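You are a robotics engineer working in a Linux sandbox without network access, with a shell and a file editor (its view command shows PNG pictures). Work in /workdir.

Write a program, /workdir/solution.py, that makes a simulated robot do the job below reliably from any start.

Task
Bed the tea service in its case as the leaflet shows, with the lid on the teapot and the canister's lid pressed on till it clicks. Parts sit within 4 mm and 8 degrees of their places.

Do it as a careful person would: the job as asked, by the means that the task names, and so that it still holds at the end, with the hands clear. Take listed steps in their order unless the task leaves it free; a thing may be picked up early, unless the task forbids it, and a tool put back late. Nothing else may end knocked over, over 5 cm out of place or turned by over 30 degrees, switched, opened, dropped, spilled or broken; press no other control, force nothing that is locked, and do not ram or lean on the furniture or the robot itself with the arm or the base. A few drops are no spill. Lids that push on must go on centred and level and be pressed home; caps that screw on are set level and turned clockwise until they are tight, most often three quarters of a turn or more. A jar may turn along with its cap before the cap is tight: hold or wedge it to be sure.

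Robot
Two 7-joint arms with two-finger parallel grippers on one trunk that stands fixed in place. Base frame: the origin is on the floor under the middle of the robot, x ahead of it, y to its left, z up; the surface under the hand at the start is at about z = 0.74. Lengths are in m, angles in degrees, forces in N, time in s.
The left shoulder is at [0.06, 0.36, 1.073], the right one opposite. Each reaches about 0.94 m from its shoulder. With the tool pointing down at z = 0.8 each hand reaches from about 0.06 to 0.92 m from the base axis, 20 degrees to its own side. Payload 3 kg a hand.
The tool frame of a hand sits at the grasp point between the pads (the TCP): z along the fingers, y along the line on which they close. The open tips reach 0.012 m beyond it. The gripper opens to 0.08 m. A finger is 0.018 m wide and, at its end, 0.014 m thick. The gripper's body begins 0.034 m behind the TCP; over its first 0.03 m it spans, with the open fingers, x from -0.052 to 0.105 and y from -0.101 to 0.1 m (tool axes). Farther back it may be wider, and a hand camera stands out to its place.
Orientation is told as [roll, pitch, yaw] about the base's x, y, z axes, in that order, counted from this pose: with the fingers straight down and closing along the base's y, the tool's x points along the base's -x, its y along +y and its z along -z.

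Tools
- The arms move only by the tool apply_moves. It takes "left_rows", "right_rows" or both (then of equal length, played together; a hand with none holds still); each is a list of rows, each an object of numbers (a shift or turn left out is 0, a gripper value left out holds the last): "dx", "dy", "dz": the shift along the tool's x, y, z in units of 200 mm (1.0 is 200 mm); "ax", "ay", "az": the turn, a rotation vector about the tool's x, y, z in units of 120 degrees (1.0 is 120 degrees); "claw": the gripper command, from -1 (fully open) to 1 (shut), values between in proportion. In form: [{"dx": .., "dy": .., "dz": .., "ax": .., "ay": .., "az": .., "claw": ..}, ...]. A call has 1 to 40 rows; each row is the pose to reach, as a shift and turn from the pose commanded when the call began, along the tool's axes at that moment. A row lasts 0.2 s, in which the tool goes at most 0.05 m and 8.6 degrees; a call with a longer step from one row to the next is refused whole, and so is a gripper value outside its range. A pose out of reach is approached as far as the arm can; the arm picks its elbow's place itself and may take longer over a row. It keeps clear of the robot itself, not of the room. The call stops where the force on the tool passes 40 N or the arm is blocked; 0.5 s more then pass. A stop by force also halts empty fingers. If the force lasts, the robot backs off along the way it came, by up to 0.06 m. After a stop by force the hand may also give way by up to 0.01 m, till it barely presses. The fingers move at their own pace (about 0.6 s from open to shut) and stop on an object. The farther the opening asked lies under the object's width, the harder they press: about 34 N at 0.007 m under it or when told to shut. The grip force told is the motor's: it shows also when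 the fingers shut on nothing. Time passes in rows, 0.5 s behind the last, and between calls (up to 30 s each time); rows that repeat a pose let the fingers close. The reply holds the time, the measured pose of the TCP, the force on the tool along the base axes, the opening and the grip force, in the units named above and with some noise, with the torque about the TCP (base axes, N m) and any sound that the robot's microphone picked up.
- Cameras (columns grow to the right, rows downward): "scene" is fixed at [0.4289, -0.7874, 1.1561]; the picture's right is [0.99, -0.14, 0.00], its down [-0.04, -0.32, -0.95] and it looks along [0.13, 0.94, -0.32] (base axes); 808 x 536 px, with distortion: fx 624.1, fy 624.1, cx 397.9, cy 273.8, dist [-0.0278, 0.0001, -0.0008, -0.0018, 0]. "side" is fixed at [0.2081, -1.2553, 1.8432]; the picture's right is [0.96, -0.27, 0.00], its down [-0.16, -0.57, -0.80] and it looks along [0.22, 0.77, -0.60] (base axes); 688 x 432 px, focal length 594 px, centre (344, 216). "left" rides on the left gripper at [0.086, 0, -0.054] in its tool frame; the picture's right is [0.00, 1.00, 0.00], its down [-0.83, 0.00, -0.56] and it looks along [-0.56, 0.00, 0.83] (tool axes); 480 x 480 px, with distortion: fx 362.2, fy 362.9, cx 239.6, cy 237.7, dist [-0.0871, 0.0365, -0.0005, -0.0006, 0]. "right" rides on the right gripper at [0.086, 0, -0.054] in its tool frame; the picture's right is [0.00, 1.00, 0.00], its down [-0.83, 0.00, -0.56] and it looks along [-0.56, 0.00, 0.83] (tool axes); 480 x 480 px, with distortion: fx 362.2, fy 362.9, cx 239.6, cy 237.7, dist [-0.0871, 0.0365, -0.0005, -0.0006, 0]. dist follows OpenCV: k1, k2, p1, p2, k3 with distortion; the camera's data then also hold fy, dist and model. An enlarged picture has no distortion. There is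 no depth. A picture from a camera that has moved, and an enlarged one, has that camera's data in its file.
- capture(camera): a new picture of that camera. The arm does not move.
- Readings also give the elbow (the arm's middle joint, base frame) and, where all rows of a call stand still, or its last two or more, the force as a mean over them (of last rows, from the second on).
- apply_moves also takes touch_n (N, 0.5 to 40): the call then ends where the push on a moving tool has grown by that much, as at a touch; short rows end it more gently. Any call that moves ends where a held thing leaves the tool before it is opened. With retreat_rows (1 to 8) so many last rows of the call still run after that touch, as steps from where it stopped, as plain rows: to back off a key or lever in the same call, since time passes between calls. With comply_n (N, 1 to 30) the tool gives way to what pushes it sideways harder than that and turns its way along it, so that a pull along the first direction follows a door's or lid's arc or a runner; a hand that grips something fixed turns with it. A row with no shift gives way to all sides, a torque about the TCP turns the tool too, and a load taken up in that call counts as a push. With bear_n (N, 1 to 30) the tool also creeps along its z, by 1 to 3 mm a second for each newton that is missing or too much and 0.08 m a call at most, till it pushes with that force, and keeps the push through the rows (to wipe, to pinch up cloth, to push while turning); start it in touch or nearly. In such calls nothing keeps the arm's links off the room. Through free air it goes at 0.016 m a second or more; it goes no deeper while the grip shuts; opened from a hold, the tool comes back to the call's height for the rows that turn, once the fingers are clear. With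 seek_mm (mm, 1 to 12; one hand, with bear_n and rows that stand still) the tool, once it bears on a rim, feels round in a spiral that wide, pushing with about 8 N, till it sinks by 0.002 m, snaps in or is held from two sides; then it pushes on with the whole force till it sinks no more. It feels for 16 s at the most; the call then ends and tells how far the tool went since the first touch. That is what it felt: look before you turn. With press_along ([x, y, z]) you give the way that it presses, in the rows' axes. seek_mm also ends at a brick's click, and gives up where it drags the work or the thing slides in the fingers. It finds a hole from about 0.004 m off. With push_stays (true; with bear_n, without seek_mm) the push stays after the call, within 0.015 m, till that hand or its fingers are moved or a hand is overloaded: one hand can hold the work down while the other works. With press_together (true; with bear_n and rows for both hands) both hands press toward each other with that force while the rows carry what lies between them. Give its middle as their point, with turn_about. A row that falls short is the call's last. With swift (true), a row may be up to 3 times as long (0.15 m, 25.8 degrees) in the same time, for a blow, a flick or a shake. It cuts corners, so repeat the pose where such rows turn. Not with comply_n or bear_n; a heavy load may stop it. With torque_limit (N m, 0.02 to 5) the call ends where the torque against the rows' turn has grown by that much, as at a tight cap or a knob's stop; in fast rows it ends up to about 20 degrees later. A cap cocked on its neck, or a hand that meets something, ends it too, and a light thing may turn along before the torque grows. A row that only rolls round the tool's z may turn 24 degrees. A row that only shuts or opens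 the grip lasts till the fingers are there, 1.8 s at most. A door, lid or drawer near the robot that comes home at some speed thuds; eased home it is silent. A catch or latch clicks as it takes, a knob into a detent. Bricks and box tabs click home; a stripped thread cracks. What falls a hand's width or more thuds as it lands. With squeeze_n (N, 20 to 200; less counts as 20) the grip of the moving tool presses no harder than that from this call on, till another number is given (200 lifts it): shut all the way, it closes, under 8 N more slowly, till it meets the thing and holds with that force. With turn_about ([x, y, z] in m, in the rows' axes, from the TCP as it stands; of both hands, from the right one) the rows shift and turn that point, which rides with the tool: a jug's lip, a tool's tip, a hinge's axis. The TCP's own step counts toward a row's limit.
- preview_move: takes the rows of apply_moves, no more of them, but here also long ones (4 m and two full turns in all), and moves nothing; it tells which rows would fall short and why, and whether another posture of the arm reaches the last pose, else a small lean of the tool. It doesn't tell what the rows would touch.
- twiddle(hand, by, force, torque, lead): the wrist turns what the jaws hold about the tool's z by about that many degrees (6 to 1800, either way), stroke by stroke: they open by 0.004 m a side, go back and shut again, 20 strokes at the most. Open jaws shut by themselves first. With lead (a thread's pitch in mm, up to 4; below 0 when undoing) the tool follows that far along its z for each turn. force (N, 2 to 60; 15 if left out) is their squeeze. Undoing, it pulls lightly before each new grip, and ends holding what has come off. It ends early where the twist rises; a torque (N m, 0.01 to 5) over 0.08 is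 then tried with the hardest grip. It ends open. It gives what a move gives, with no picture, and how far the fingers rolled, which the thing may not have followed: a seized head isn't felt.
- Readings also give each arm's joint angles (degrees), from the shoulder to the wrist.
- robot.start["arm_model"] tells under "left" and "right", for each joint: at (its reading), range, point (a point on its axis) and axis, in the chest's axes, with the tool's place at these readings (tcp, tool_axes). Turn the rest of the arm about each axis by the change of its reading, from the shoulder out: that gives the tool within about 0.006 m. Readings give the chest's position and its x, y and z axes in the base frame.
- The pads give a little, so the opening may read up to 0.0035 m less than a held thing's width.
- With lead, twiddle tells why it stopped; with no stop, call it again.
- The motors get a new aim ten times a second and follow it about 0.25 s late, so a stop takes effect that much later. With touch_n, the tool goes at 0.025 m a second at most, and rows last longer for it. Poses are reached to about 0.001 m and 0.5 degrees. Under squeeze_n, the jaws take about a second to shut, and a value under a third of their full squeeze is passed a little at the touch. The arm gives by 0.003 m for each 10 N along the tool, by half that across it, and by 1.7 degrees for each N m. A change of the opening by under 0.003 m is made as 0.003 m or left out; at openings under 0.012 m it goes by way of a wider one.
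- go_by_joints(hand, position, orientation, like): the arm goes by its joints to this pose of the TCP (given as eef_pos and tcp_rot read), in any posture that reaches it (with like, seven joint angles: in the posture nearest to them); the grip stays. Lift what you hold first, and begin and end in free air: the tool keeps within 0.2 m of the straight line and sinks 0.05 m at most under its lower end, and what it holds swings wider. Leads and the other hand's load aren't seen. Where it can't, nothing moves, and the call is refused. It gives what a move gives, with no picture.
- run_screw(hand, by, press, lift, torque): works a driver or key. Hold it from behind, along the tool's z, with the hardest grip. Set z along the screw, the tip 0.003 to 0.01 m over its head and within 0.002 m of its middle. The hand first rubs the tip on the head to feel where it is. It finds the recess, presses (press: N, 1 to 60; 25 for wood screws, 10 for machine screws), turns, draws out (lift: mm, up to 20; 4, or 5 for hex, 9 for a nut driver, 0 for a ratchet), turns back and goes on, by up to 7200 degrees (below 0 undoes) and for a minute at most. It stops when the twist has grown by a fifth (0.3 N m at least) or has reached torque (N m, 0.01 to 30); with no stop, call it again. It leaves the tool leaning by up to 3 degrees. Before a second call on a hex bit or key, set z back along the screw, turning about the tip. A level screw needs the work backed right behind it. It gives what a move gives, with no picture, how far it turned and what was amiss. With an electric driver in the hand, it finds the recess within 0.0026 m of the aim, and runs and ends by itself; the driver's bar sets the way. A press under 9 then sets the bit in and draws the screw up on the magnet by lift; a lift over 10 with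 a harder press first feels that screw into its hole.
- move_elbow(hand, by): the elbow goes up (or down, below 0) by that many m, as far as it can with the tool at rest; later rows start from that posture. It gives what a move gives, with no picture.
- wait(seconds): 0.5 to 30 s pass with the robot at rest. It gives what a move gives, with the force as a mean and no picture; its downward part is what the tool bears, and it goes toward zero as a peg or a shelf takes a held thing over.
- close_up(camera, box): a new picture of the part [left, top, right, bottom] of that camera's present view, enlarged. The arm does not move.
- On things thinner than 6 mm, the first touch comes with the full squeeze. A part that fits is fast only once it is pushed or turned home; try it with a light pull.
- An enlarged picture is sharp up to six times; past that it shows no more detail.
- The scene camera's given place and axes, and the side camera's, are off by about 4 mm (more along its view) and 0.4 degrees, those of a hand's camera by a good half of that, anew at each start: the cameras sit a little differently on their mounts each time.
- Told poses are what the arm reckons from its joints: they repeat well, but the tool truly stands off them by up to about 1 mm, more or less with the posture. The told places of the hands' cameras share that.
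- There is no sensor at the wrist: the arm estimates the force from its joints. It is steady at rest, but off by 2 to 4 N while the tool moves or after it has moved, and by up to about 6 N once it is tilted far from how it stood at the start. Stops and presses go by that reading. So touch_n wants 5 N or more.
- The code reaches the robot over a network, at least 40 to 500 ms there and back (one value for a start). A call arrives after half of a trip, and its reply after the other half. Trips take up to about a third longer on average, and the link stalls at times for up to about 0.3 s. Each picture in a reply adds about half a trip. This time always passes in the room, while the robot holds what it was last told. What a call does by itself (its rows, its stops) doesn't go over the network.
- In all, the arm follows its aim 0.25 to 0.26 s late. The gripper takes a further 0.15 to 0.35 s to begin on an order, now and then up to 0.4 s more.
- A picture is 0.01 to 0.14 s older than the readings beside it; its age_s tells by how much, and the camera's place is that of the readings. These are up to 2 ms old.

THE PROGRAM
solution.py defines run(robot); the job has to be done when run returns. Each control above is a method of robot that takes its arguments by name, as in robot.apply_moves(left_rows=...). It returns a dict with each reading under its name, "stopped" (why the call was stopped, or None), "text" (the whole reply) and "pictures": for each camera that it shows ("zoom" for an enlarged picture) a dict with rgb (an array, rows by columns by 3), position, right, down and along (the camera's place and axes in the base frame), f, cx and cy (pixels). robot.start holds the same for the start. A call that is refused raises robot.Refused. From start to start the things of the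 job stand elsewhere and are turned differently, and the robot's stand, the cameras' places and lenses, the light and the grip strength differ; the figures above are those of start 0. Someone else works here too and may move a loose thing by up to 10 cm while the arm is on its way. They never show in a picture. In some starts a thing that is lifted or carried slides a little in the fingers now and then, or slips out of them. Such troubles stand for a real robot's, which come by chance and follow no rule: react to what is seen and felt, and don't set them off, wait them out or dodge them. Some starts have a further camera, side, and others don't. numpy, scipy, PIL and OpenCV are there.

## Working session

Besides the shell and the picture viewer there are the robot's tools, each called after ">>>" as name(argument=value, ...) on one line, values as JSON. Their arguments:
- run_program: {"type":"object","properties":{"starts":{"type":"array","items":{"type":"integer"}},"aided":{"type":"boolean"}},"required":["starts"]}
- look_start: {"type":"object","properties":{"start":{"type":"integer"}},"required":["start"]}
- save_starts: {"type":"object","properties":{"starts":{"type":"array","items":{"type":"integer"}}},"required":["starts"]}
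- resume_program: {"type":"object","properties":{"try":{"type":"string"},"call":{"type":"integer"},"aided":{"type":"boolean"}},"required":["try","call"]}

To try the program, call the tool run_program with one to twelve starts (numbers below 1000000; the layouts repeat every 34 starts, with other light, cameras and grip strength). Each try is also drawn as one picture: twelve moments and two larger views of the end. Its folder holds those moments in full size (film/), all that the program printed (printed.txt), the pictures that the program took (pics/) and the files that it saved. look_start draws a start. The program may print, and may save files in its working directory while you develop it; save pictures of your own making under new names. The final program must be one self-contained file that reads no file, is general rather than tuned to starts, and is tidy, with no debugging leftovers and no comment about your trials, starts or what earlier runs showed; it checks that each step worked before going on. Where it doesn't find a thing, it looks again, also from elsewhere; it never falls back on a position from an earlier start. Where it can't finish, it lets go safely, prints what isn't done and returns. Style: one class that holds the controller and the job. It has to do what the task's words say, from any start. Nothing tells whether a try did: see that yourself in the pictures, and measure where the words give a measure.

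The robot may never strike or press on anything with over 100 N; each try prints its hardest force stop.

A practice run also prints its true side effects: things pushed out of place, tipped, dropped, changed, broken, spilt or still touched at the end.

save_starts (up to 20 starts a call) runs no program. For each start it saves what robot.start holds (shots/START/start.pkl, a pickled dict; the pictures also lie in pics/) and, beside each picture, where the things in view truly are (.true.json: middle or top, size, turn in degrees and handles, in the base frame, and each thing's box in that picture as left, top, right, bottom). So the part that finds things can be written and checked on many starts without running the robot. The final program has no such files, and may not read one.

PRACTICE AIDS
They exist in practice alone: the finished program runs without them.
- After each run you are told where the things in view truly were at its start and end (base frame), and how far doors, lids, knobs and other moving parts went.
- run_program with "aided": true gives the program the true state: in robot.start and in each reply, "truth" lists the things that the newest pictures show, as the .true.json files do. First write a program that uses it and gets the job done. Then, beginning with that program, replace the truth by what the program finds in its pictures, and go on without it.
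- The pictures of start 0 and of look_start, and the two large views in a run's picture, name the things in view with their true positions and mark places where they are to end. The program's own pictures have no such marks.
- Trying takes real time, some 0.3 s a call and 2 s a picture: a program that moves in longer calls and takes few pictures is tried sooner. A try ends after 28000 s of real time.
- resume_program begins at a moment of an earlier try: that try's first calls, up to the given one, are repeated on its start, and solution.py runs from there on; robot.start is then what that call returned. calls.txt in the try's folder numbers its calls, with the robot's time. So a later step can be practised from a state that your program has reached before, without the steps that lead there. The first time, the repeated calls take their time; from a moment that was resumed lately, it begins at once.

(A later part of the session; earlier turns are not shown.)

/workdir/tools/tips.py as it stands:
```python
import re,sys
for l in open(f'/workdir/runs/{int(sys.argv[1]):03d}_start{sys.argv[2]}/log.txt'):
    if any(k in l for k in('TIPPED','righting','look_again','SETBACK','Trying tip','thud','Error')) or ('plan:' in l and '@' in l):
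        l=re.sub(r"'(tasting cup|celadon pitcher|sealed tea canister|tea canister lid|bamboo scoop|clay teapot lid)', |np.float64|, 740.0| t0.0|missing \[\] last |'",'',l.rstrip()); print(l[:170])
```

```bash
cd /workdir; sed -n 1,330p src/50_job.py
```

```text
# ---------------------------------------------------------------- the job

CARRY = 85 * MM
TOUCH = 7.0
LOOKOUTS = [("left", 0.5, 0.33), ("left", 0.8, 0.3), ("right", 0.8, -0.15), ("right", 0.5, -0.2),
            ("right", 0.45, 0.0), ("right", 0.75, -0.4), ("left", 0.75, 0.1), ("left", 0.7, 0.55),
            ("left", 0.4, 0.5), ("right", 0.4, -0.4)]


class TeaPacker:
    """Drives the two arms and beds the tea service with them.

    A LookupError means that something is not as it was thought to be; the step is then
    taken up again from what can be seen. A RuntimeError ends the job.
    """

    def __init__(self, robot):
        self.robot = robot
        self.reading = robot.start
        self.aim = {hand: self.tool(hand) for hand in SIDES}
        self.mount = {hand: np.eye(4) for hand in SIDES}
        self.wide = {hand: [robot.start["pictures"][hand]] for hand in SIDES}
        self.white = {}
        self.active = self.case = self.leaflet = self.held = self.last_seen = None
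        self.case_known = self.clicked = False
        self.loose = []
        self.bedded = {}
        self.upset = set()
        self.unconfirmed = set()

    # ------------------------------------------------------------ moving

    def tool(self, hand):
        axes = Rotation.from_euler("xyz", self.reading[hand + "_tcp_rot"], degrees=True)
        return pose(self.reading[hand + "_eef_pos"], axes.as_matrix() @ DOWN)

    def opening(self, hand):
        return self.reading[hand + "_gripper_width"]

    def play(self, hand, path, opening=None, **limits):
        """Moves along these poses; False where the arm was stopped or fell short."""
        claw = {} if opening is None else {"claw": 1 - 2 * min(opening / OPEN, 1)}
        halted = False
        while path and not halted:
            start = self.aim[hand]
            count = 40 if all(angle_between(start, p) < 165 for p in path[:40]) else 20
            piece, path = path[:count], path[count:]
            rows = [{**as_row(inverse(start) @ p), **claw} for p in piece]
            self.reading = self.robot.apply_moves(**{hand + "_rows": rows}, **limits)
            self.clicked |= "snap" in self.reading["text"]
            halted = bool(self.reading["stopped"]) or "out of reach" in self.reading["text"]
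            tool = self.tool(hand)
            miss = np.linalg.norm((tool - piece[-1])[:3, 3])
            if halted or "bear_n" in limits or (miss > 10 * MM and not limits):
                self.aim[hand] = tool
            else:
                self.aim[hand] = between(piece[-1], tool, 0.35 if miss < 2.5 * MM else 0)
            self.check_grip()
        return not halted

    def check_grip(self):
        part = self.held
        if part and ("left the tool" in self.reading["text"]
                     or self.opening(part.hand) < 0.6 * part.kind.width):
            self.held = None
            self.lose(part, self.tool(part.hand), "slipped out of the fingers")

    def move(self, hand, goal, step=0.04, **limits):
        return self.play(hand, straight(self.aim[hand], goal, step), **limits)

    def set_fingers(self, hand, opening):
        return self.play(hand, [self.aim[hand]], opening)

    def open_fingers(self, hand, opening):
        """Opens the fingers, easing off a little each time that something stops them."""
        for _ in range(5):
            if self.set_fingers(hand, opening) and self.opening(hand) > opening - 3 * MM:
                return
            self.move(hand, shifted(self.aim[hand], 1.5 * MM * UP))
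        raise RuntimeError(f"the {hand} fingers do not open")

    def lift(self, hand, height=CARRY):
        """Raises the hand till it and its load are this far over the table."""
        points = hand_points(self.opening(hand))
        if self.held and self.held.hand == hand:
            points = np.vstack([points, *solids_of(self.held.kind, self.held.pose)])
        rise = TABLE + height - place(self.aim[hand], points)[:, 2].min()
        if rise > 2 * MM:
            self.move(hand, shifted(self.aim[hand], rise * UP), 0.025)

    def travel(self, hand, goal, opening=None):
        """Takes the other hand out of the way, and this one to a pose in free air."""
        for other in set(SIDES) - {hand}:
            self.park(other)
        self.active = hand
        if abs(self.reading[hand + "_joint angles"][0]) > 80 and not self.held:
            self.untwist(hand)
        for height in (CARRY, 2 * CARRY):
            self.lift(hand, height)
            self.swing_to(hand, goal, opening)
            if apart(self.aim[hand], goal) < 6 * MM and angle_between(self.aim[hand], goal) < 4:
                return
        raise LookupError(f"the {hand} hand did not get there")

    def swing_to(self, hand, goal, opening=None):
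        """Swings the hand about its shoulder, drawing it in on the way if that is needed."""
        start, end = to_polar(hand, self.aim[hand]), to_polar(hand, goal)
        routes = []
        for limit in (1.0, 0.7, 0.55):
            near = [np.r_[min(values[0], limit), values[1:]] for values in (start, end)]
            stops = [start, *near, end]
            path = [p for a, b in zip(stops, stops[1:]) for p in swing(hand, a, b, 0.04)]
            margin = min((min(self.leaflet_gap(place(p, hand_points(OPEN))) - 15 * MM,
                              0.714 - stretch(hand, p), 0) for p in path[1:-1]), default=0)
            routes.append((margin, path))
        self.play(hand, max(routes, key=lambda route: route[0])[1] + [goal], opening)

    def park(self, hand):
        rest = from_polar(hand, (0.42, 42 * SIDES[hand], 1.03, 0, 0, 0))
        if apart(self.aim[hand], rest) > 0.02:
            self.lift(hand, 0.12)
            self.swing_to(hand, rest)

    def untwist(self, hand):
        """Brings an arm whose shoulder has wound itself up back to its usual posture."""
        self.park(hand)
        self.reading = self.robot.go_by_joints(
            hand=hand, position=list(self.reading[hand + "_eef_pos"]),
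            orientation=list(self.reading[hand + "_tcp_rot"]), like=UNTWISTED)
        self.aim[hand] = self.tool(hand)

    # ------------------------------------------------------------ looking

    def look(self, hand, wide=False):
        picture = self.robot.capture(camera=hand)["pictures"][hand]
        if wide:
            self.wide[hand].append(picture)
            self.white[hand] = table_colour(self.wide[hand])
        view = make_view(picture, self.white[hand], self.mount[hand])
        return without(view, fingers(self.tool(hand), self.opening(hand)))

    def viewpoints(self, hand, point, distance, pitches):
        """The tool's poses from which this hand can look down at a point, with their yaws."""
        for yaw, pitch in itertools.product(range(0, 360, 15), pitches):
            tool = looking_at(point, distance, yaw, pitch)
            points = place(tool, hand_points(OPEN))
            if reaches(hand, tool) and self.leaflet_gap(points) > 0.03 and points[:, 0].max() < 0.95:
                yield yaw, tool

    def views_of(self, point, distance, yaws):
        """Looks down at a point along each of these yaws in turn, as nearly as a hand can."""
        options = [(hand, yaw, tool) for hand in SIDES
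                   for yaw, tool in self.viewpoints(hand, point, distance, (10, -5, 25))]
        for wish in yaws if options else ():
            hand, _, tool = min(options, key=lambda option: abs(wrap(option[1] - wish))
                                + 40 * (option[0] != self.active))
            self.travel(hand, tool, OPEN)
            yield self.look(hand)

    def bedded_parts(self, but=None):
        return [Record(kind=SHAPES[STEPS[step][0]], pose=self.case @ at)
                for step, at in self.bedded.items() if step != but]

    def missing(self):
        """The names of the parts that are neither bedded nor known to lie somewhere."""
        names = [name for step, (name, _, _) in enumerate(STEPS) if step not in self.bedded]
        for part in self.loose:
            names.remove(part.name)
        return names

    def forget(self, part):
        self.loose = [other for other in self.loose if other is not part]

    def lose_track(self, part, last_seen):
        self.forget(part)
        self.upset.add(part.name)
        self.last_seen = np.r_[last_seen[:2, 3], TABLE]

    def lose(self, part, last_seen, why):
        self.lose_track(part, last_seen)
        raise LookupError(f"the {part.name} {why}")

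    def survey(self):
        """Looks over the table from above until everything is found."""
        views = []
        for hand, x, y in LOOKOUTS:
            self.travel(hand, looking_at((x, y, TABLE), 0.46, 0, 25 if x < 0.6 else 15), OPEN)
            views.append(self.look(hand, wide=True))
            if len(views) >= 4 and self.take_stock(views):
                break
        if self.case is None:
            raise RuntimeError("the case was not found")
        if not self.case_known:
            self.case_known = any([self.calibrate(hand) for hand in reversed(SIDES)])

    def take_stock(self, views):
        """Finds the case, the leaflet and the parts in these views; False if any is missing."""
        if not self.case_known:
            score, case = search(views, CASE, range(0, 360, 3))
            if score < 0.45:
                return False
            self.case = case
        bare = [without(view, [place(self.case, CASE.solid)] + bodies(self.bedded_parts()))
                for view in views]
        score, leaflet = search(bare, LEAFLET, range(-135, -44, 3))
        if score > 0.25:
            self.leaflet = leaflet
        self.loose = []
        self.note_parts(views)
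        return not self.missing()

    def look_again(self):
        """Looks from several sides round the place where a part was lost."""
        point, self.last_seen = self.last_seen, None
        bearing = to_polar(self.active, pose(point))[1]
        known, views = self.loose, []
        for view in self.views_of(point, 0.36, bearing + np.array([0, -70, 70])):
            self.loose = list(known)
            views.append(view)
            self.note_parts(views)
            if not self.missing() and all(part.score > 0.7 and not part.kind.tilt
                                          for part in self.loose[len(known):]):
                return

    def note_parts(self, views):
        """Adds the missing parts that these views show to the loose ones."""
        masked = bodies(self.bedded_parts()) + [place(self.case, CASE.solid)]
        if self.leaflet is not None:
            masked.append(place(self.leaflet, LEAFLET.solid))
        views, spotted = [without(view, masked) for view in views], []
        for view, name in itertools.product(views, sorted(set(self.missing()))):
            kinds = [SHAPES[name]] + (FALLEN[name] if name in self.upset else [])
            spotted += [part for part in spot_parts(view, name, kinds) if part.score > 0.42]
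        spotted.sort(key=lambda part: agreement(views, part) if self.upset else part.score)
        for part in reversed(spotted):
            free = all(apart(part.pose, other.pose) > 32 * MM for other in self.loose)
            if free and part.name in self.missing():
                self.loose.append(part)

    def calibrate(self, hand):
        """Measures the case from three sides, and so how the camera sits on the hand."""
        options = [tool for x in (-0.06, 0, 0.06) for distance in (0.23, 0.3) for _, tool in
                   self.viewpoints(hand, place(self.case, (x, 0, FOAM * MM)), distance, [0])]
        options.sort(key=lambda tool: to_polar(hand, tool)[3])
        sightings = []
        for share in (0.15, 0.5, 0.85) if options else ():
            self.travel(hand, options[int(share * len(options))], OPEN)
            view = without(self.look(hand), bodies(self.loose + self.bedded_parts()))
            found = fit(view, CASE, slide(view, CASE, self.case, 10 * MM)[1], (6, 6, 4, 0.5, 0.5, 3))
            if found.quality > 0.6:
                sightings.append((view, found))
        if not sightings:
            return False
        mount, case, miss = fit_mount(sightings, self.case)
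        if miss < 2:
            self.mount[hand], self.case = mount, case
        return miss < 2

    def follow_case(self, view):
        """Measures the case again, if enough of it shows."""
        view = without(view, bodies(self.bedded_parts() + self.loose))
        found = fit(view, CASE, self.case, (2, 2, 1, 0.1, 0.1, 0.5), 3 * MM)
        if found.quality < 0.6:
            guess = slide(view, CASE, self.case, 12 * MM)[1]
            found = best_fit([found, fit(view, CASE, guess, (4, 4, 1, 0.1, 0.1, 3))])
        if found.quality > 0.6:
            self.case = upright(*found.pose[:2, 3], TABLE, yaw_of(found.pose))
        elif found.share > 0.1:
            self.case_known = False
            raise LookupError("the case is not where it was")

    def read_heading(self, part):
        """Tells the teapot's spout from its handle, looking at it from the side."""
        sides = sorted((wrap(yaw_of(part.pose) + side) for side in (90, -90)), key=abs)
        for view in self.views_of(place(part.pose, 20 * MM * UP), 0.25, [*sides, sides[0] / 2]):
            found = fit_standing(view, part.kind, part.pose, 20 * MM)
            if likeness(view, part.kind, found) > 0.45 and found.lead > 0.12:
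                part.pose = found.pose
                return
        self.lose(part, part.pose, "is not where it was")

    def follow_part(self, hand, part, reach):
        """Measures a loose part again."""
        view = self.look(hand)
        found = fit_standing(view, part.kind, part.pose, reach)
        if likeness(view, part.kind, found) < 0.35 and found.quality < 0.65:
            self.lose(part, part.pose, "is not where it was")
        part.pose = found.pose

    def follow_held(self):
        """Measures how the held part sits in the fingers, and gives the view past it."""
        part = self.held
        view, tool = self.look(part.hand), self.tool(part.hand)
        found = fit_held(view, part.kind, tool, part.pose)
        if found.quality > 0.5:
            part.pose = inverse(tool) @ found.pose
        else:
            self.set_fingers(part.hand, 0)
        return without(view, solids_of(part.kind, tool @ part.pose))

    def follow_bedded(self, view, step):
        """Measures a bedded part again; False unless it is seen to sit as it should."""
        kind, seat = SHAPES[STEPS[step][0]], self.seat(step)
        guess = upright(*seat[:3, 3], yaw_of(self.case @ self.bedded[step]))
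        shown = Record(**{**vars(kind), "sunk": TABLE + FOAM * MM - seat[2, 3]})
        found = fit(view, shown, guess, (1.5, 1.5, 1.5, 2, 2, 4 if kind.period else 0.01), 3 * MM)
        off = place(found.pose, kind.height / 2 * UP) - place(seat, kind.height / 2 * UP)
        askew = kind.period and abs(wrap(yaw_of(inverse(seat) @ found.pose), kind.period))
        sits = (found.quality > 0.5 and found.share > 0.4 and np.linalg.norm(off) < 3.5 * MM
                and max(tilt_of(found.pose), askew) < 6)
        if sits:
            self.bedded[step] = inverse(self.case) @ found.pose
        return sits

    # ------------------------------------------------------------ planning

    def leaflet_gap(self, points):
        if self.leaflet is None:
            return 1.0
        x, y, z = place(inverse(self.leaflet), points).T
        return np.max([np.abs(x) - 0.21, z - 0.265, 0.5 * z - 0.866 * y], axis=0).min()

    def case_gap(self, points):
        x, y, z = place(inverse(self.case), points).T
        return np.max([np.abs(x) - 0.145, np.abs(y) - 0.09, z - WALL * MM], axis=0).min()

    def columns(self, but=None):
        """Upright cylinders (x, y, radius, top) that cover the parts."""
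```

```bash
cd /workdir; sed -n 331,640p src/50_job.py
```

```text
        rows = [np.array([(0.0, 0.0, 0.0, 0.0)])]
        for part in self.loose + self.bedded_parts():
            if part is not but:
                x, y, radius, top = part.kind.columns.T
                middles = place(part.pose, np.c_[x, y, top])
                rows.append(np.c_[middles[:, :2], radius, middles[:, 2]])
        return np.vstack(rows)

    def cost(self, hand, tool, kind, opening, columns, in_case):
        """How awkward it is to hold a part with the tool here; infinite if it can't be done."""
        if not (reaches(hand, tool) and 0.225 < stretch(hand, shifted(tool, CARRY * UP)) < 0.711):
            return math.inf
        points = place(tool, hand_points(opening))
        gap = min(column_gap(points, columns), self.leaflet_gap(points) - 8 * MM,
                  1.0 if in_case else self.case_gap(points))
        if gap < 1.5 * MM or points[:, 2].min() < TABLE + 0.5 * MM:
            return math.inf
        eye, middle = place(tool, [EYE, (0, 0, kind.grip * 0.7)])
        in_sight = column_gap(np.linspace(eye, middle, 8)[:-2], columns)
        return (8 * MM / gap + 2 * (in_sight < 0) + 30 * max(points[:, 0].max() - 0.97, 0)
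                + (to_polar(hand, tool)[3] / 150) ** 2 + 40 * max(stretch(hand, tool) - 0.69, 0))

    def seat(self, step):
        """Where the foot of a step's part belongs."""
        _, spot, host = STEPS[step]
        x, y, z = np.array(spot) * MM
        if host:
            x, y = self.bedded[step - 1][:2, 3]
        return self.case @ upright(x, y, z)

    def best_turn(self, hand, kind, grip, spot, yaws, columns, in_case):
        """The cost and the yaw at which a part held in this grip is best set down at a spot."""
        opening = kind.width + (7 if in_case else 18) * MM
        return min((self.cost(hand, spot @ upright(0, 0, 0, yaw) @ grip, kind, opening, columns,
                              in_case), yaw) for yaw in yaws)

    def seat_turn(self, hand, kind, grip, step):
        columns = self.columns()
        seat = self.seat(step)
        columns = columns[np.linalg.norm(columns[:, :2] - seat[:2, 3], axis=1) > 10 * MM]
        return self.best_turn(hand, kind, grip, seat, range(0, 360, kind.period or 15), columns, True)

    def pick_options(self, part, upright_only=False):
        columns, kind = self.columns(but=part), part.kind
        options = [Record(hand=hand, grip=grip, lean=lean, cost=lean / 8 + self.cost(
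            hand, part.pose @ grip, kind, kind.width + 18 * MM, columns, False))
            for grip, lean in grips_of(kind) if not (upright_only and lean) for hand in SIDES]
        return sorted((o for o in options if o.cost < math.inf), key=lambda o: o.cost)

    def direct_plan(self, part, step):
        """The best grip that takes a part straight to its seat, or that rights a fallen one."""
        kind, plans = part.kind, []
        if kind.tilt:
            for option in self.pick_options(part):
                pitch = righting_pitch(kind, inverse(option.grip))
                if pitch < max(kind.tilt, 90) + 1:
                    plans.append((option.cost + max(pitch - 60, 0) / 3, option))
        else:
            choices = self.pick_options(part, True)
            for hand in SIDES:
                options = [o for o in choices if o.hand == hand]
                plans += [(o.cost + self.seat_turn(hand, kind, o.grip, step)[0], o)
                          for o in (options if kind.period else options[:1])]
        cost, best = min(plans, key=lambda pair: pair[0], default=(math.inf, None))
        if cost == math.inf:
            return None
        return Record(hand=best.hand, grip=best.grip, cost=cost, spot=None)

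    def free_spots(self, part, *near):
        """Places on the table with room for a part, the handiest first."""
        columns, spots = self.columns(but=part), []
        for x, y in itertools.product(np.arange(0.33, 0.76, 0.03), np.arange(-0.42, 0.52, 0.03)):
            foot = np.array([(x, y, TABLE)])
            room = min(column_gap(foot, columns), self.case_gap(foot), self.leaflet_gap(foot))
            if room > 45 * MM + np.abs(part.kind.columns[:, :2]).max():
                spot = upright(x, y, TABLE)
                spots.append((sum(apart(spot, at) for at in near) - 4 * min(room, 0.11), spot))
        return [spot for _, spot in sorted(spots, key=lambda pair: pair[0])]

    def stopover(self, hand, part, grip, step):
        """A place on the table that this grip reaches and from which the part can go on."""
        columns, kind = self.columns(but=part), part.kind
        for spot in self.free_spots(part, part.pose, self.seat(step)):
            turns = sorted((self.best_turn(hand, kind, grip, spot, [yaw], columns, False)
                            for yaw in range(0, 360, 30)))
            for cost, yaw in turns[:8 if kind.period else 1]:
                moved = Record(kind=kind, pose=spot @ upright(0, 0, 0, yaw))
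                if cost < 3 and self.direct_plan(moved, step):
                    return moved.pose
        return None

    def righting_spot(self):
        """Where the held part is let go, tipped as far toward upright as the hand can tip it."""
        part, columns = self.held, self.columns()
        level = round(righting_pitch(part.kind, part.pose))
        for pitch in range(min(level, 90), -1, -1):
            tool = tool_at((0, 0, 0), 0, 0, pitch)
            foot = np.vstack(solids_of(part.kind, tool @ part.pose))[:, 2].min()
            heel = place(tool, hand_points(OPEN))[:, 2].min()
            if heel > foot or level - pitch >= part.kind.topples:
                break
        height = max(-foot, 3.5 * MM - heel)
        for spot in self.free_spots(part, part.home, pose((0.5, 0.1 * SIDES[part.hand], 0))):
            for aside in (0, -20, 20, -40, 40):
                tool = tool_at(place(spot, height * UP), to_polar(part.hand, spot)[1] + aside, 0, pitch)
                if self.cost(part.hand, tool, part.kind, OPEN, columns, False) < 2:
                    return tool @ part.pose
        raise LookupError(f"there is no room to right the {part.name}")

    def plan(self, part, step):
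        """Which hand takes the part how, and where it is set down first if it has to be."""
        plan = self.direct_plan(part, step)
        if plan:
            return plan
        for option in self.pick_options(part)[:6]:
            spot = self.stopover(option.hand, part, option.grip, step)
            if spot is not None:
                return Record(hand=option.hand, grip=option.grip, cost=option.cost + 10, spot=spot)
        return None

    # ------------------------------------------------------------ handling

    def pick(self, part, hand, grip):
        """Grips a part and lifts it."""
        kind, planned = part.kind, part.pose
        self.travel(hand, shifted(planned @ grip, CARRY * UP), kind.width + 18 * MM)
        self.follow_part(hand, part, 20 * MM)
        if apart(part.pose, planned) > 12 * MM or angle_between(part.pose, planned) > 12:
            raise LookupError(f"the {part.name} has shifted")
        self.move(hand, shifted(part.pose @ grip, (CARRY - 10 * MM) * UP))
        for _ in range(3):
            goal = part.pose @ grip
            if not self.move(hand, goal, 4.5 * MM, touch_n=TOUCH):
                self.lose(part, part.pose, "is in the fingers' way")
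            if place(goal, EYE)[2] > TABLE + kind.height + 20 * MM:
                self.follow_part(hand, part, 5 * MM)
            if apart(part.pose @ grip, goal) < 2 * MM:
                break
        if not self.set_fingers(hand, 0) or abs(self.opening(hand) - kind.width) > 5 * MM:
            self.open_fingers(hand, kind.width + 18 * MM)
            self.lose(part, part.pose, "is not between the fingers")
        self.forget(part)
        inside = inverse(self.tool(hand)) @ part.pose
        off_middle = place(inside, (kind.grip - 7 * MM) * UP)[1]
        self.held = Record(name=part.name, kind=kind, hand=hand, home=part.pose,
                           pose=shifted(inside, (0, -off_middle, 0)))
        self.lift(hand)
        self.follow_held()

    def tool_for(self, at, height=0.0):
        """The tool's pose that holds the part this high over a pose."""
        return shifted(at, height * UP) @ inverse(self.held.pose)

    def let_go(self, room):
        """Opens the fingers by so much more than the part's width, and draws them off it."""
        part, self.held = self.held, None
        self.open_fingers(part.hand, part.kind.width + room)
        self.lift(part.hand, CARRY + 10 * MM)

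    def set_down(self, spot):
        """Stands the held part on the table."""
        part, hand = self.held, self.held.hand
        self.travel(hand, self.tool_for(spot, CARRY))
        self.follow_held()
        if self.move(hand, self.tool_for(spot, 8 * MM), 4.5 * MM, touch_n=TOUCH):
            self.move(hand, self.tool_for(spot, -MM), 2 * MM, touch_n=TOUCH)
        self.loose.append(Record(name=part.name, kind=part.kind, pose=spot))
        self.let_go(18 * MM)

    def insert(self, step):
        """Lowers the held part into its seat, and lets go once it is all the way down."""
        part, hand, host = self.held, self.held.hand, STEPS[step][2]
        _, yaw = self.seat_turn(hand, part.kind, inverse(part.pose), step)
        floor = self.seat(step)[2, 3]
        mouth = self.seat(step - 1)[2, 3] + SHAPES[host].height if host else TABLE + FOAM * MM
        near = mouth - floor + 8 * MM

        def above(height, x=0, y=0):
            return self.tool_for(self.seat(step) @ upright(x * MM, y * MM, 0, yaw), height)

        def measure():
            view = self.follow_held()
            self.follow_case(view)
            if host:
                self.follow_bedded(view, step - 1)

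        self.travel(hand, above(TABLE + CARRY - floor))
        measure()
        for aside in ((0, 0), (0, 0), (0, 0), (1.3, 0), (-1.3, 0), (0, 1.3), (0, -1.3)):
            before = above(near)
            self.move(hand, before, 4.5 * MM, touch_n=TOUCH)
            measure()
            if np.linalg.norm((above(near) - before)[:3, 3]) > 2 * MM:
                continue
            tips = place(above(0), hand_points(part.kind.width))[:, 2].min()
            lowest = max(-1.5 * MM, TABLE + (FOAM + 1.3) * MM - tips)
            self.move(hand, above(near - 4 * MM, *aside))
            self.move(hand, above(lowest, *aside), 2 * MM, touch_n=TOUCH)
            if self.tool(hand)[2, 3] - above(max(lowest, 0))[2, 3] < (4.5 if host else 3.5) * MM:
                self.bedded[step] = inverse(self.case) @ self.tool(hand) @ part.pose
                self.let_go(7 * MM)
                return
            self.lift(hand, floor + near - TABLE)
        raise LookupError(f"the {part.name} does not go in")

    def press_lid(self, hand, step):
        """Presses the middle of the canister's lid with the shut fingers till it is home."""
        top = place(self.seat(step), (SHAPES["canister lid"].height + TIP) * UP)
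        tool = tool_at(top, yaw_of(self.aim[hand][:3, :3] @ DOWN))
        self.set_fingers(hand, 0)
        for _ in range(2):
            self.move(hand, shifted(tool, 8 * MM * UP), 0.02)
            self.move(hand, shifted(tool, -2 * MM * UP), 2 * MM, touch_n=TOUCH)
            self.play(hand, [self.aim[hand]] * 12, bear_n=28)
            if not self.clicked:
                self.move(hand, shifted(tool, -25 * MM * UP), 1.2 * MM, touch_n=35)
            self.move(hand, shifted(tool, 8 * MM * UP), 0.02)
            if self.clicked:
                break
        self.lift(hand, CARRY + 10 * MM)
        self.open_fingers(hand, 50 * MM)

    def confirm(self, step, view):
        """Checks that a part sits in its seat; one that is found elsewhere is loose again."""
        point = self.seat(step)[:3, 3]
        for view in itertools.chain([view], self.views_of(point, 0.25, (0, -80, 80))):
            self.follow_case(view)
            if self.follow_bedded(view, step):
                self.unconfirmed.discard(step)
                return
        believed, self.last_seen = self.bedded.pop(step), point
        self.look_again()
        if STEPS[step][0] in self.missing():
            self.bedded[step] = believed
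            self.unconfirmed.add(step)

    # ------------------------------------------------------------ the whole job

    def advance(self, step):
        """Takes a step's part once: to its seat, or to where a hand can take it there."""
        name = STEPS[step][0]
        parts = [part for part in self.loose if part.name == name]
        if parts[0].kind is SHAPES["teapot"]:
            self.read_heading(parts[0])
        plans = [pair for pair in ((self.plan(part, step), part) for part in parts) if pair[0]]
        if not plans:
            self.lose(parts[0], parts[0].pose, "can't be taken where it was seen")
        plan, part = min(plans, key=lambda pair: pair[0].cost)
        self.pick(part, plan.hand, plan.grip)
        if plan.spot is not None:
            self.set_down(plan.spot)
        elif part.kind.tilt:
            spot = self.righting_spot()
            self.set_down(spot)
            self.lose_track(self.loose[-1], spot)
        else:
            self.clicked &= name != "canister lid"
            self.insert(step)
            if name == "canister lid":
                self.press_lid(plan.hand, step)
            self.confirm(step, self.look(plan.hand))

    def work_on(self, step):
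        """Does whatever comes next toward a step, from the state that things are in."""
        if self.held:
            self.set_down(self.held.home)
        elif self.case_known and self.last_seen is not None:
            self.look_again()
        elif self.case_known and any(part.name == STEPS[step][0] for part in self.loose):
            self.advance(step)
        else:
            self.survey()

    def finish(self):
        """Sets down what is held, draws the hands back and tells what is not done."""
        try:
            if self.held:
                self.set_down(self.held.home)
            for hand in SIDES:
                self.park(hand)
        except (LookupError, RuntimeError, self.robot.Refused) as trouble:
            print("Stopped:", trouble)
        for step, (name, _, _) in enumerate(STEPS):
            if step not in self.bedded:
                print(f"Not done: the {name} is not in its place.")
            elif step in self.unconfirmed:
                print(f"Not confirmed: the {name} went in but was not seen to sit right.")
            elif name == "canister lid" and not self.clicked:
                print("Not done: the canister's lid did not click.")

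    def run(self):
        try:
            for step, (_, _, host) in enumerate(STEPS):
                for _ in range(14):
                    if step in self.bedded or (host and step - 1 not in self.bedded):
                        break
                    try:
                        self.work_on(step)
                    except LookupError as trouble:
                        print("Trying again:", trouble)
        except (RuntimeError, self.robot.Refused) as trouble:
            print("Stopped:", trouble)
        self.finish()


def run(robot):
    TeaPacker(robot).run()
```

```bash
cd /workdir; python tools/tips.py 16 0 | cut -c1-230 | head -40; echo ------; python tools/tips.py 16 31 | cut -c1-230 | head -40; echo -----; python tools/tips.py 16 32 | cut -c1-230 | head -40
```

```text
82 righting_spot: [391.7, 364.2, 814.4] y-15.4 t119.8 tool [0.36, -0.0, 0.798, 45.0, 0.0, 90.0] want 90
98 look_again: #13 (teapot, 0.97, [479.0, 428.2] y124.1,  ERR[1.0, 1.2, -0.5] tt0 dy0)
TIPPED teapot [(clay teapot, [0.478, 0.427, 0.762], 0)]
120 righting_spot: [523.0, -258.9, 809.7] y52.3 t119.8 tool [0.488, 10.62, 0.798, -85.0, -0.0, 90.0] want 90
149 look_again: #19 (scoop@180, 0.9, [515.4, -263.1] y149.6,  ERR[0.4, -0.1, 0.1] tt180 dy-90)
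TIPPED scoop [([0.515, -0.263, 0.748], 180)]
162 righting_spot: [365.5, -183.5, 812.8] y-51.7 t120.2 tool [0.376, 28.61, 0.798, -65.0, -0.0, 90.0] want 90
191 look_again: #25 (teapot lid@134, 0.73, [429.0, -199.8] y70.7,  ERR[1.0, 3.1, 3.1] tt131 dy-53)
TIPPED teapot lid [([0.428, -0.203, 0.752], 131)]
229 plan: == step 1 teapot lid@134 at [429.0, -199.8] y70.7 -> right cost 21.8 polar [0.4, 23.47, 0.76, 2.27, -6.0, -30.0] spot False
239 #33 SETBACK teapot lid@134 q0.36 sh1.00 d[0.9, -0.3, 0.0] ERR[-3.8, -7.5, 3.1] tt131 dy-52 | None
261 look_again: #36 (teapot lid@134, 0.77, [430.1, -200.2] y54.7,  ERR[2.0, 2.7, 3.1] tt131 dy-69)
261 plan: == step 1 teapot lid@134 at [430.1, -200.2] y54.7 -> right cost 21.8 polar [0.4, 23.35, 0.76, -13.69, -6.0, -30.0] spot False
267 #37 SETBACK teapot lid@134 q0.49 sh1.00 d[0.2, -0.6, 0.0] ERR[0.4, 1.4, 3.1] tt131 dy-67 | None
281 look_again: #40 (teapot lid@134, 0.74, [430.4, -200.0] y54.4,  ERR[2.3, 2.9, 3.1] tt131 dy-70)
281 plan: == step 1 teapot lid@134 at [430.4, -200.0] y54.4 -> right cost 21.8 polar [0.4, 23.36, 0.76, -13.95, -6.0, -30.0] spot False
287 #41 SETBACK teapot lid@134 q0.51 sh1.00 d[0.8, 0.2, 0.0] ERR[2.4, -0.0, 3.1] tt131 dy-67 | None
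301 look_again: #44 (teapot lid@134, 0.83, [430.3, -199.8] y54.3,  ERR[2.2, 3.1, 3.1] tt131 dy-70)
301 plan: == step 1 teapot lid@134 at [430.3, -199.8] y54.3 -> right cost 21.8 polar [0.4, 23.4, 0.76, -14.08, -6.0, -30.0] spot False
307 #45 SETBACK teapot lid@134 q0.44 sh1.00 d[-0.4, 0.8, 0.0] ERR[0.2, 1.4, 3.1] tt131 dy-67 | None
321 look_again: #48 (teapot lid@134, 0.83, [430.3, -200.3] y54.2,  ERR[2.2, 2.6, 3.1] tt131 dy-70)
321 plan: == step 1 teapot lid@134 at [430.3, -200.3] y54.2 -> right cost 21.8 polar [0.4, 23.33, 0.76, -14.08, -6.0, -30.0] spot False
327 #49 SETBACK teapot lid@134 q0.49 sh1.00 d[-0.3, 1.5, 0.0] ERR[-0.8, 2.2, 3.1] tt131 dy-68 | None
341 look_again: #52 (teapot lid@134, 0.81, [430.1, -199.9] y54.3,  ERR[2.0, 2.9, 3.1] tt131 dy-70)
341 plan: == step 1 teapot lid@134 at [430.1, -199.9] y54.3 -> right cost 21.8 polar [0.4, 23.39, 0.76, -14.11, -6.0, -30.0] spot False
347 #53 SETBACK teapot lid@134 q0.45 sh1.00 d[0.1, 0.8, 0.0] ERR[0.5, 1.2, 3.1] tt131 dy-68 | None
361 look_again: #56 (teapot lid@134, 0.81, [430.4, -200.2] y54.2,  ERR[2.4, 2.7, 3.1] tt131 dy-70)
361 plan: == step 1 teapot lid@134 at [430.4, -200.2] y54.2 -> right cost 21.8 polar [0.4, 23.34, 0.76, -14.18, -6.0, -30.0] spot False
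367 #57 SETBACK teapot lid@134 q0.43 sh1.00 d[1.1, 0.0, 0.0] ERR[1.8, 0.2, 3.1] tt131 dy-67 | None
382 look_again: #60 (teapot lid@134, 0.78, [430.4, -200.4] y53.8,  ERR[2.3, 2.5, 3.1] tt131 dy-70)
622 plan: == step 9 scoop@180 at [515.4, -263.1] y149.6 -> right cost 37.2 polar [0.47, 12.01, 0.76, 92.55, 0.0, -30.0] spot False
642 righting_spot: [525.5, -272.0, 785.0] y10.6 t106.0 tool [0.488, 10.62, 0.779, -45.0, -0.0, 76.0] want 150
661 look_again: #106 (scoop, 0.92, [557.2, -266.6] y100.7,  ERR[0.2, 0.4, 0.0] tt0 dy-0)
------
71 righting_spot: [483.6, 279.5, 815.1] y-26.8 t119.8 tool [0.459, -11.31, 0.798, 45.0, -0.0, 90.0] want 90
106 look_again: #15 (teapot@180, 0.58, [537.5, 404.7] y-143.2,  ERR[1.5, 6.7, -7.8] tt65 dy47)
TIPPED teapot [(clay teapot, [0.536, 0.398, 0.769], 65)]
128 righting_spot: [530.4, -227.6, 810.7] y-24.5 t120.0 tool [0.503, 17.354, 0.798, -5.0, 0.0, 90.0] want 90
153 look_again: #21 (scoop@180, 0.98, [532.6, -204.3] y70.9,  ERR[-0.4, -0.3, 0.1] tt180 dy90)
TIPPED scoop [([0.533, -0.204, 0.748], 180)]
164 righting_spot: [306.6, -185.6, 812.5] y-61.3 t119.8 tool [0.324, 33.69, 0.798, -65.0, 0.0, 90.0] want 90
189 look_again: #27 (teapot lid@134, 0.78, [353.5, -194.9] y-33.1,  ERR[3.4, -1.9, 2.1] tt132 dy21)
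TIPPED teapot lid [([0.35, -0.193, 0.753], 132)]
189 plan: == step 0 teapot@180 at [537.5, 404.7] y-143.2 -> left cost 37.1 polar [0.48, 5.35, 0.77, 76.49, -0.0, -30.0] spot False
207 #28 SETBACK teapot@180 q0.36 sh0.99 d[2.1, 0.6, 0.0] ERR[12.2, 7.5, -7.8] tt65 dy46 | None
229 look_again: #31 (teapot@180, 0.56, [534.9, 389.4] y-1.3,  ERR[-1.1, -4.6, -6.8] tt68 dy-161)
229 plan: == step 0 teapot@180 at [534.9, 389.4] y-1.3 -> left cost 36.9 polar [0.48, 3.54, 0.77, 40.15, 0.0, -30.0] spot False
238 #32 SETBACK teapot@180 q0.34 sh0.88 d[-2.2, 0.5, 0.0] ERR[3.7, 0.8, -6.8] tt68 dy-161 | None
254 look_again: #35 (teapot@180, 0.5, [534.7, 389.8] y-1.3,  ERR[-1.3, -4.2, -6.8] tt68 dy-161)
254 plan: == step 0 teapot@180 at [534.7, 389.8] y-1.3 -> left cost 36.9 polar [0.48, 3.59, 0.77, 40.15, -0.0, -30.0] spot False
262 #36 SETBACK teapot@180 q0.32 sh0.88 d[-1.9, 1.7, 0.0] ERR[5.7, 1.1, -6.8] tt68 dy-161 | None
285 look_again: #39 (teapot@180, 0.53, [534.9, 390.3] y167.3,  ERR[-1.1, -3.7, -6.8] tt68 dy7)
285 plan: == step 0 teapot@180 at [534.9, 390.3] y167.3 -> left cost 36.8 polar [0.48, 3.65, 0.77, 28.65, -0.0, -30.0] spot False
293 #40 SETBACK teapot@180 q0.20 sh0.99 d[1.8, -0.7, 0.0] ERR[10.4, -1.5, -6.8] tt68 dy8 | None
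317 look_again: #43 (teapot@180, 0.5, [534.9, 390.1] y-1.4,  ERR[-1.1, -3.9, -6.8] tt68 dy-161)
317 plan: == step 0 teapot@180 at [534.9, 390.1] y-1.4 -> left cost 36.9 polar [0.48, 3.63, 0.77, 39.98, -0.0, -30.0] spot False
326 #44 SETBACK teapot@180 q0.20 sh0.91 d[-0.2, -0.9, 0.0] ERR[7.6, -1.2, -6.8] tt68 dy-162 | None
349 look_again: #47 (teapot@180, 0.49, [535.1, 390.2] y168.2,  ERR[-0.9, -3.8, -6.8] tt68 dy8)
349 plan: == step 0 teapot@180 at [535.1, 390.2] y168.2 -> left cost 36.8 polar [0.48, 3.63, 0.77, 29.54, 0.0, -30.0] spot False
357 #48 SETBACK teapot@180 q0.24 sh0.80 d[-2.8, 0.7, 0.0] ERR[3.7, -2.1, -6.8] tt68 dy7 | None
379 look_again: #51 (teapot@180, 0.5, [535.1, 389.7] y-1.7,  ERR[-0.9, -4.3, -6.8] tt68 dy-162)
379 plan: == step 0 teapot@180 at [535.1, 389.7] y-1.7 -> left cost 36.9 polar [0.48, 3.58, 0.77, 39.7, 0.0, -30.0] spot False
389 #52 SETBACK teapot@180 q0.27 sh0.88 d[-1.4, 1.1, 0.0] ERR[4.8, 0.3, -6.8] tt68 dy-160 | None
413 look_again: #55 (teapot@180, 0.49, [535.0, 390.0] y-1.4,  ERR[-1.0, -4.0, -6.8] tt68 dy-161)
657 plan: == step 9 scoop@180 at [532.6, -204.3] y70.9 -> right cost 36.9 polar [0.5, 18.24, 0.76, 7.62, -0.0, -30.0] spot False
675 righting_spot: [526.1, -185.5, 785.5] y20.1 t105.9 tool [0.513, 20.556, 0.779, -45.0, 0.0, 76.0] want 150
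691 look_again: #105 (scoop, 0.89, [557.3, -173.8] y110.3,  ERR[0.3, 0.2, 0.0] tt0 dy-180)
-----
100 righting_spot: [489.2, 281.8, 815.0] y-132.0 t119.7 tool [0.454, -7.595, 0.798, 85.0, 0.0, 90.0] want 90
133 look_again: #17 (teapot, 0.54, [552.0, 204.5] y95.9,  ERR[-1.0, 0.5, -0.5] tt0 dy-1)
TIPPED teapot [(clay teapot, [0.553, 0.204, 0.762], 0)]
Trying tip failed the scoop is not between the fingers
159 look_again: #19 (scoop, 0.85, [505.5, -272.1] y149.4,  ERR[-1.5, -2.1, 0.0] tt0 dy179)
178 righting_spot: [333.6, -63.9, 810.1] y-23.6 t120.0 tool [0.525, -59.036, 0.798, 5.0, -0.0, 90.0] want 90
204 look_again: #25 (teapot lid@134, 0.77, [318.3, -110.7] y-85.4,  ERR[-0.7, -3.6, 2.1] tt132 dy-158)
TIPPED teapot lid [([0.319, -0.107, 0.753], 132)]
240 plan: == step 1 teapot lid@134 at [318.3, -110.7] y-85.4 -> left cost 21.7 polar [0.54, -61.24, 0.76, 20.86, 6.0, -30.0] spot False
245 #34 SETBACK teapot lid@134 q0.48 sh1.00 d[-0.2, -1.1, 0.0] ERR[-1.1, -1.5, 2.1] tt132 dy-160 | None
258 look_again: #37 (teapot lid@134, 0.61, [318.3, -111.0] y-85.2,  ERR[-0.7, -3.9, 2.1] tt132 dy-158)
258 plan: == step 1 teapot lid@134 at [318.3, -111.0] y-85.2 -> left cost 21.7 polar [0.54, -61.26, 0.76, 21.11, 6.0, -30.0] spot False
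264 #38 SETBACK teapot lid@134 q0.48 sh1.00 d[0.4, -0.8, 0.0] ERR[0.8, -1.6, 2.1] tt132 dy-160 | None
277 look_again: #41 (teapot lid@134, 0.61, [318.2, -111.0] y-85.8,  ERR[-0.8, -3.8, 2.1] tt132 dy-159)
277 plan: == step 1 teapot lid@134 at [318.2, -111.0] y-85.8 -> left cost 21.7 polar [0.54, -61.27, 0.76, 20.5, 6.0, -30.0] spot False
291 righting_spot: [318.3, -102.3, 757.7] y-56.7 t89.6 tool [0.551, -60.642, 0.757, 45.0, 0.0, 59.0] want 103
306 look_again: #45 (teapot lid, 0.75, [336.1, -125.5] y0.0,  ERR[-1.9, 1.5, 0.5] tt0)
```

```bash
cd /workdir/tools; cat crop.py; python crop.py @16,0 34:429:-201 35:429:-201 36:429:-201 37:429:-201 41:429:-201 33:429:-201
```

```text
from dev import *
tiles=[]
for a in sys.argv[1:]:
    if a.startswith('@'):
        r,s=a[1:].split(','); L,K=load(f'/workdir/runs/{int(r):03d}_start{s}'); tag=s; continue
    no,x,y=a.split(':'); k=K[int(no)]; v=view_of(k); P=np.array([float(x)*MM,float(y)*MM,.755]); c=project(v,P); w=scale_at(v,P)*.05; size=400
    kk=size/(2*w); M=np.array([[kk,0,size/2-kk*c[0]],[0,kk,size/2-kk*c[1]]])
    im=cv2.warpAffine(np.clip(v.rgb*(135/np.median(v.rgb)),0,255).astype(np.uint8),M,(size,size),flags=cv2.INTER_CUBIC)
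    tiles.append(label(im,f's{tag} #{no}'))
sheet(tiles,4)
```

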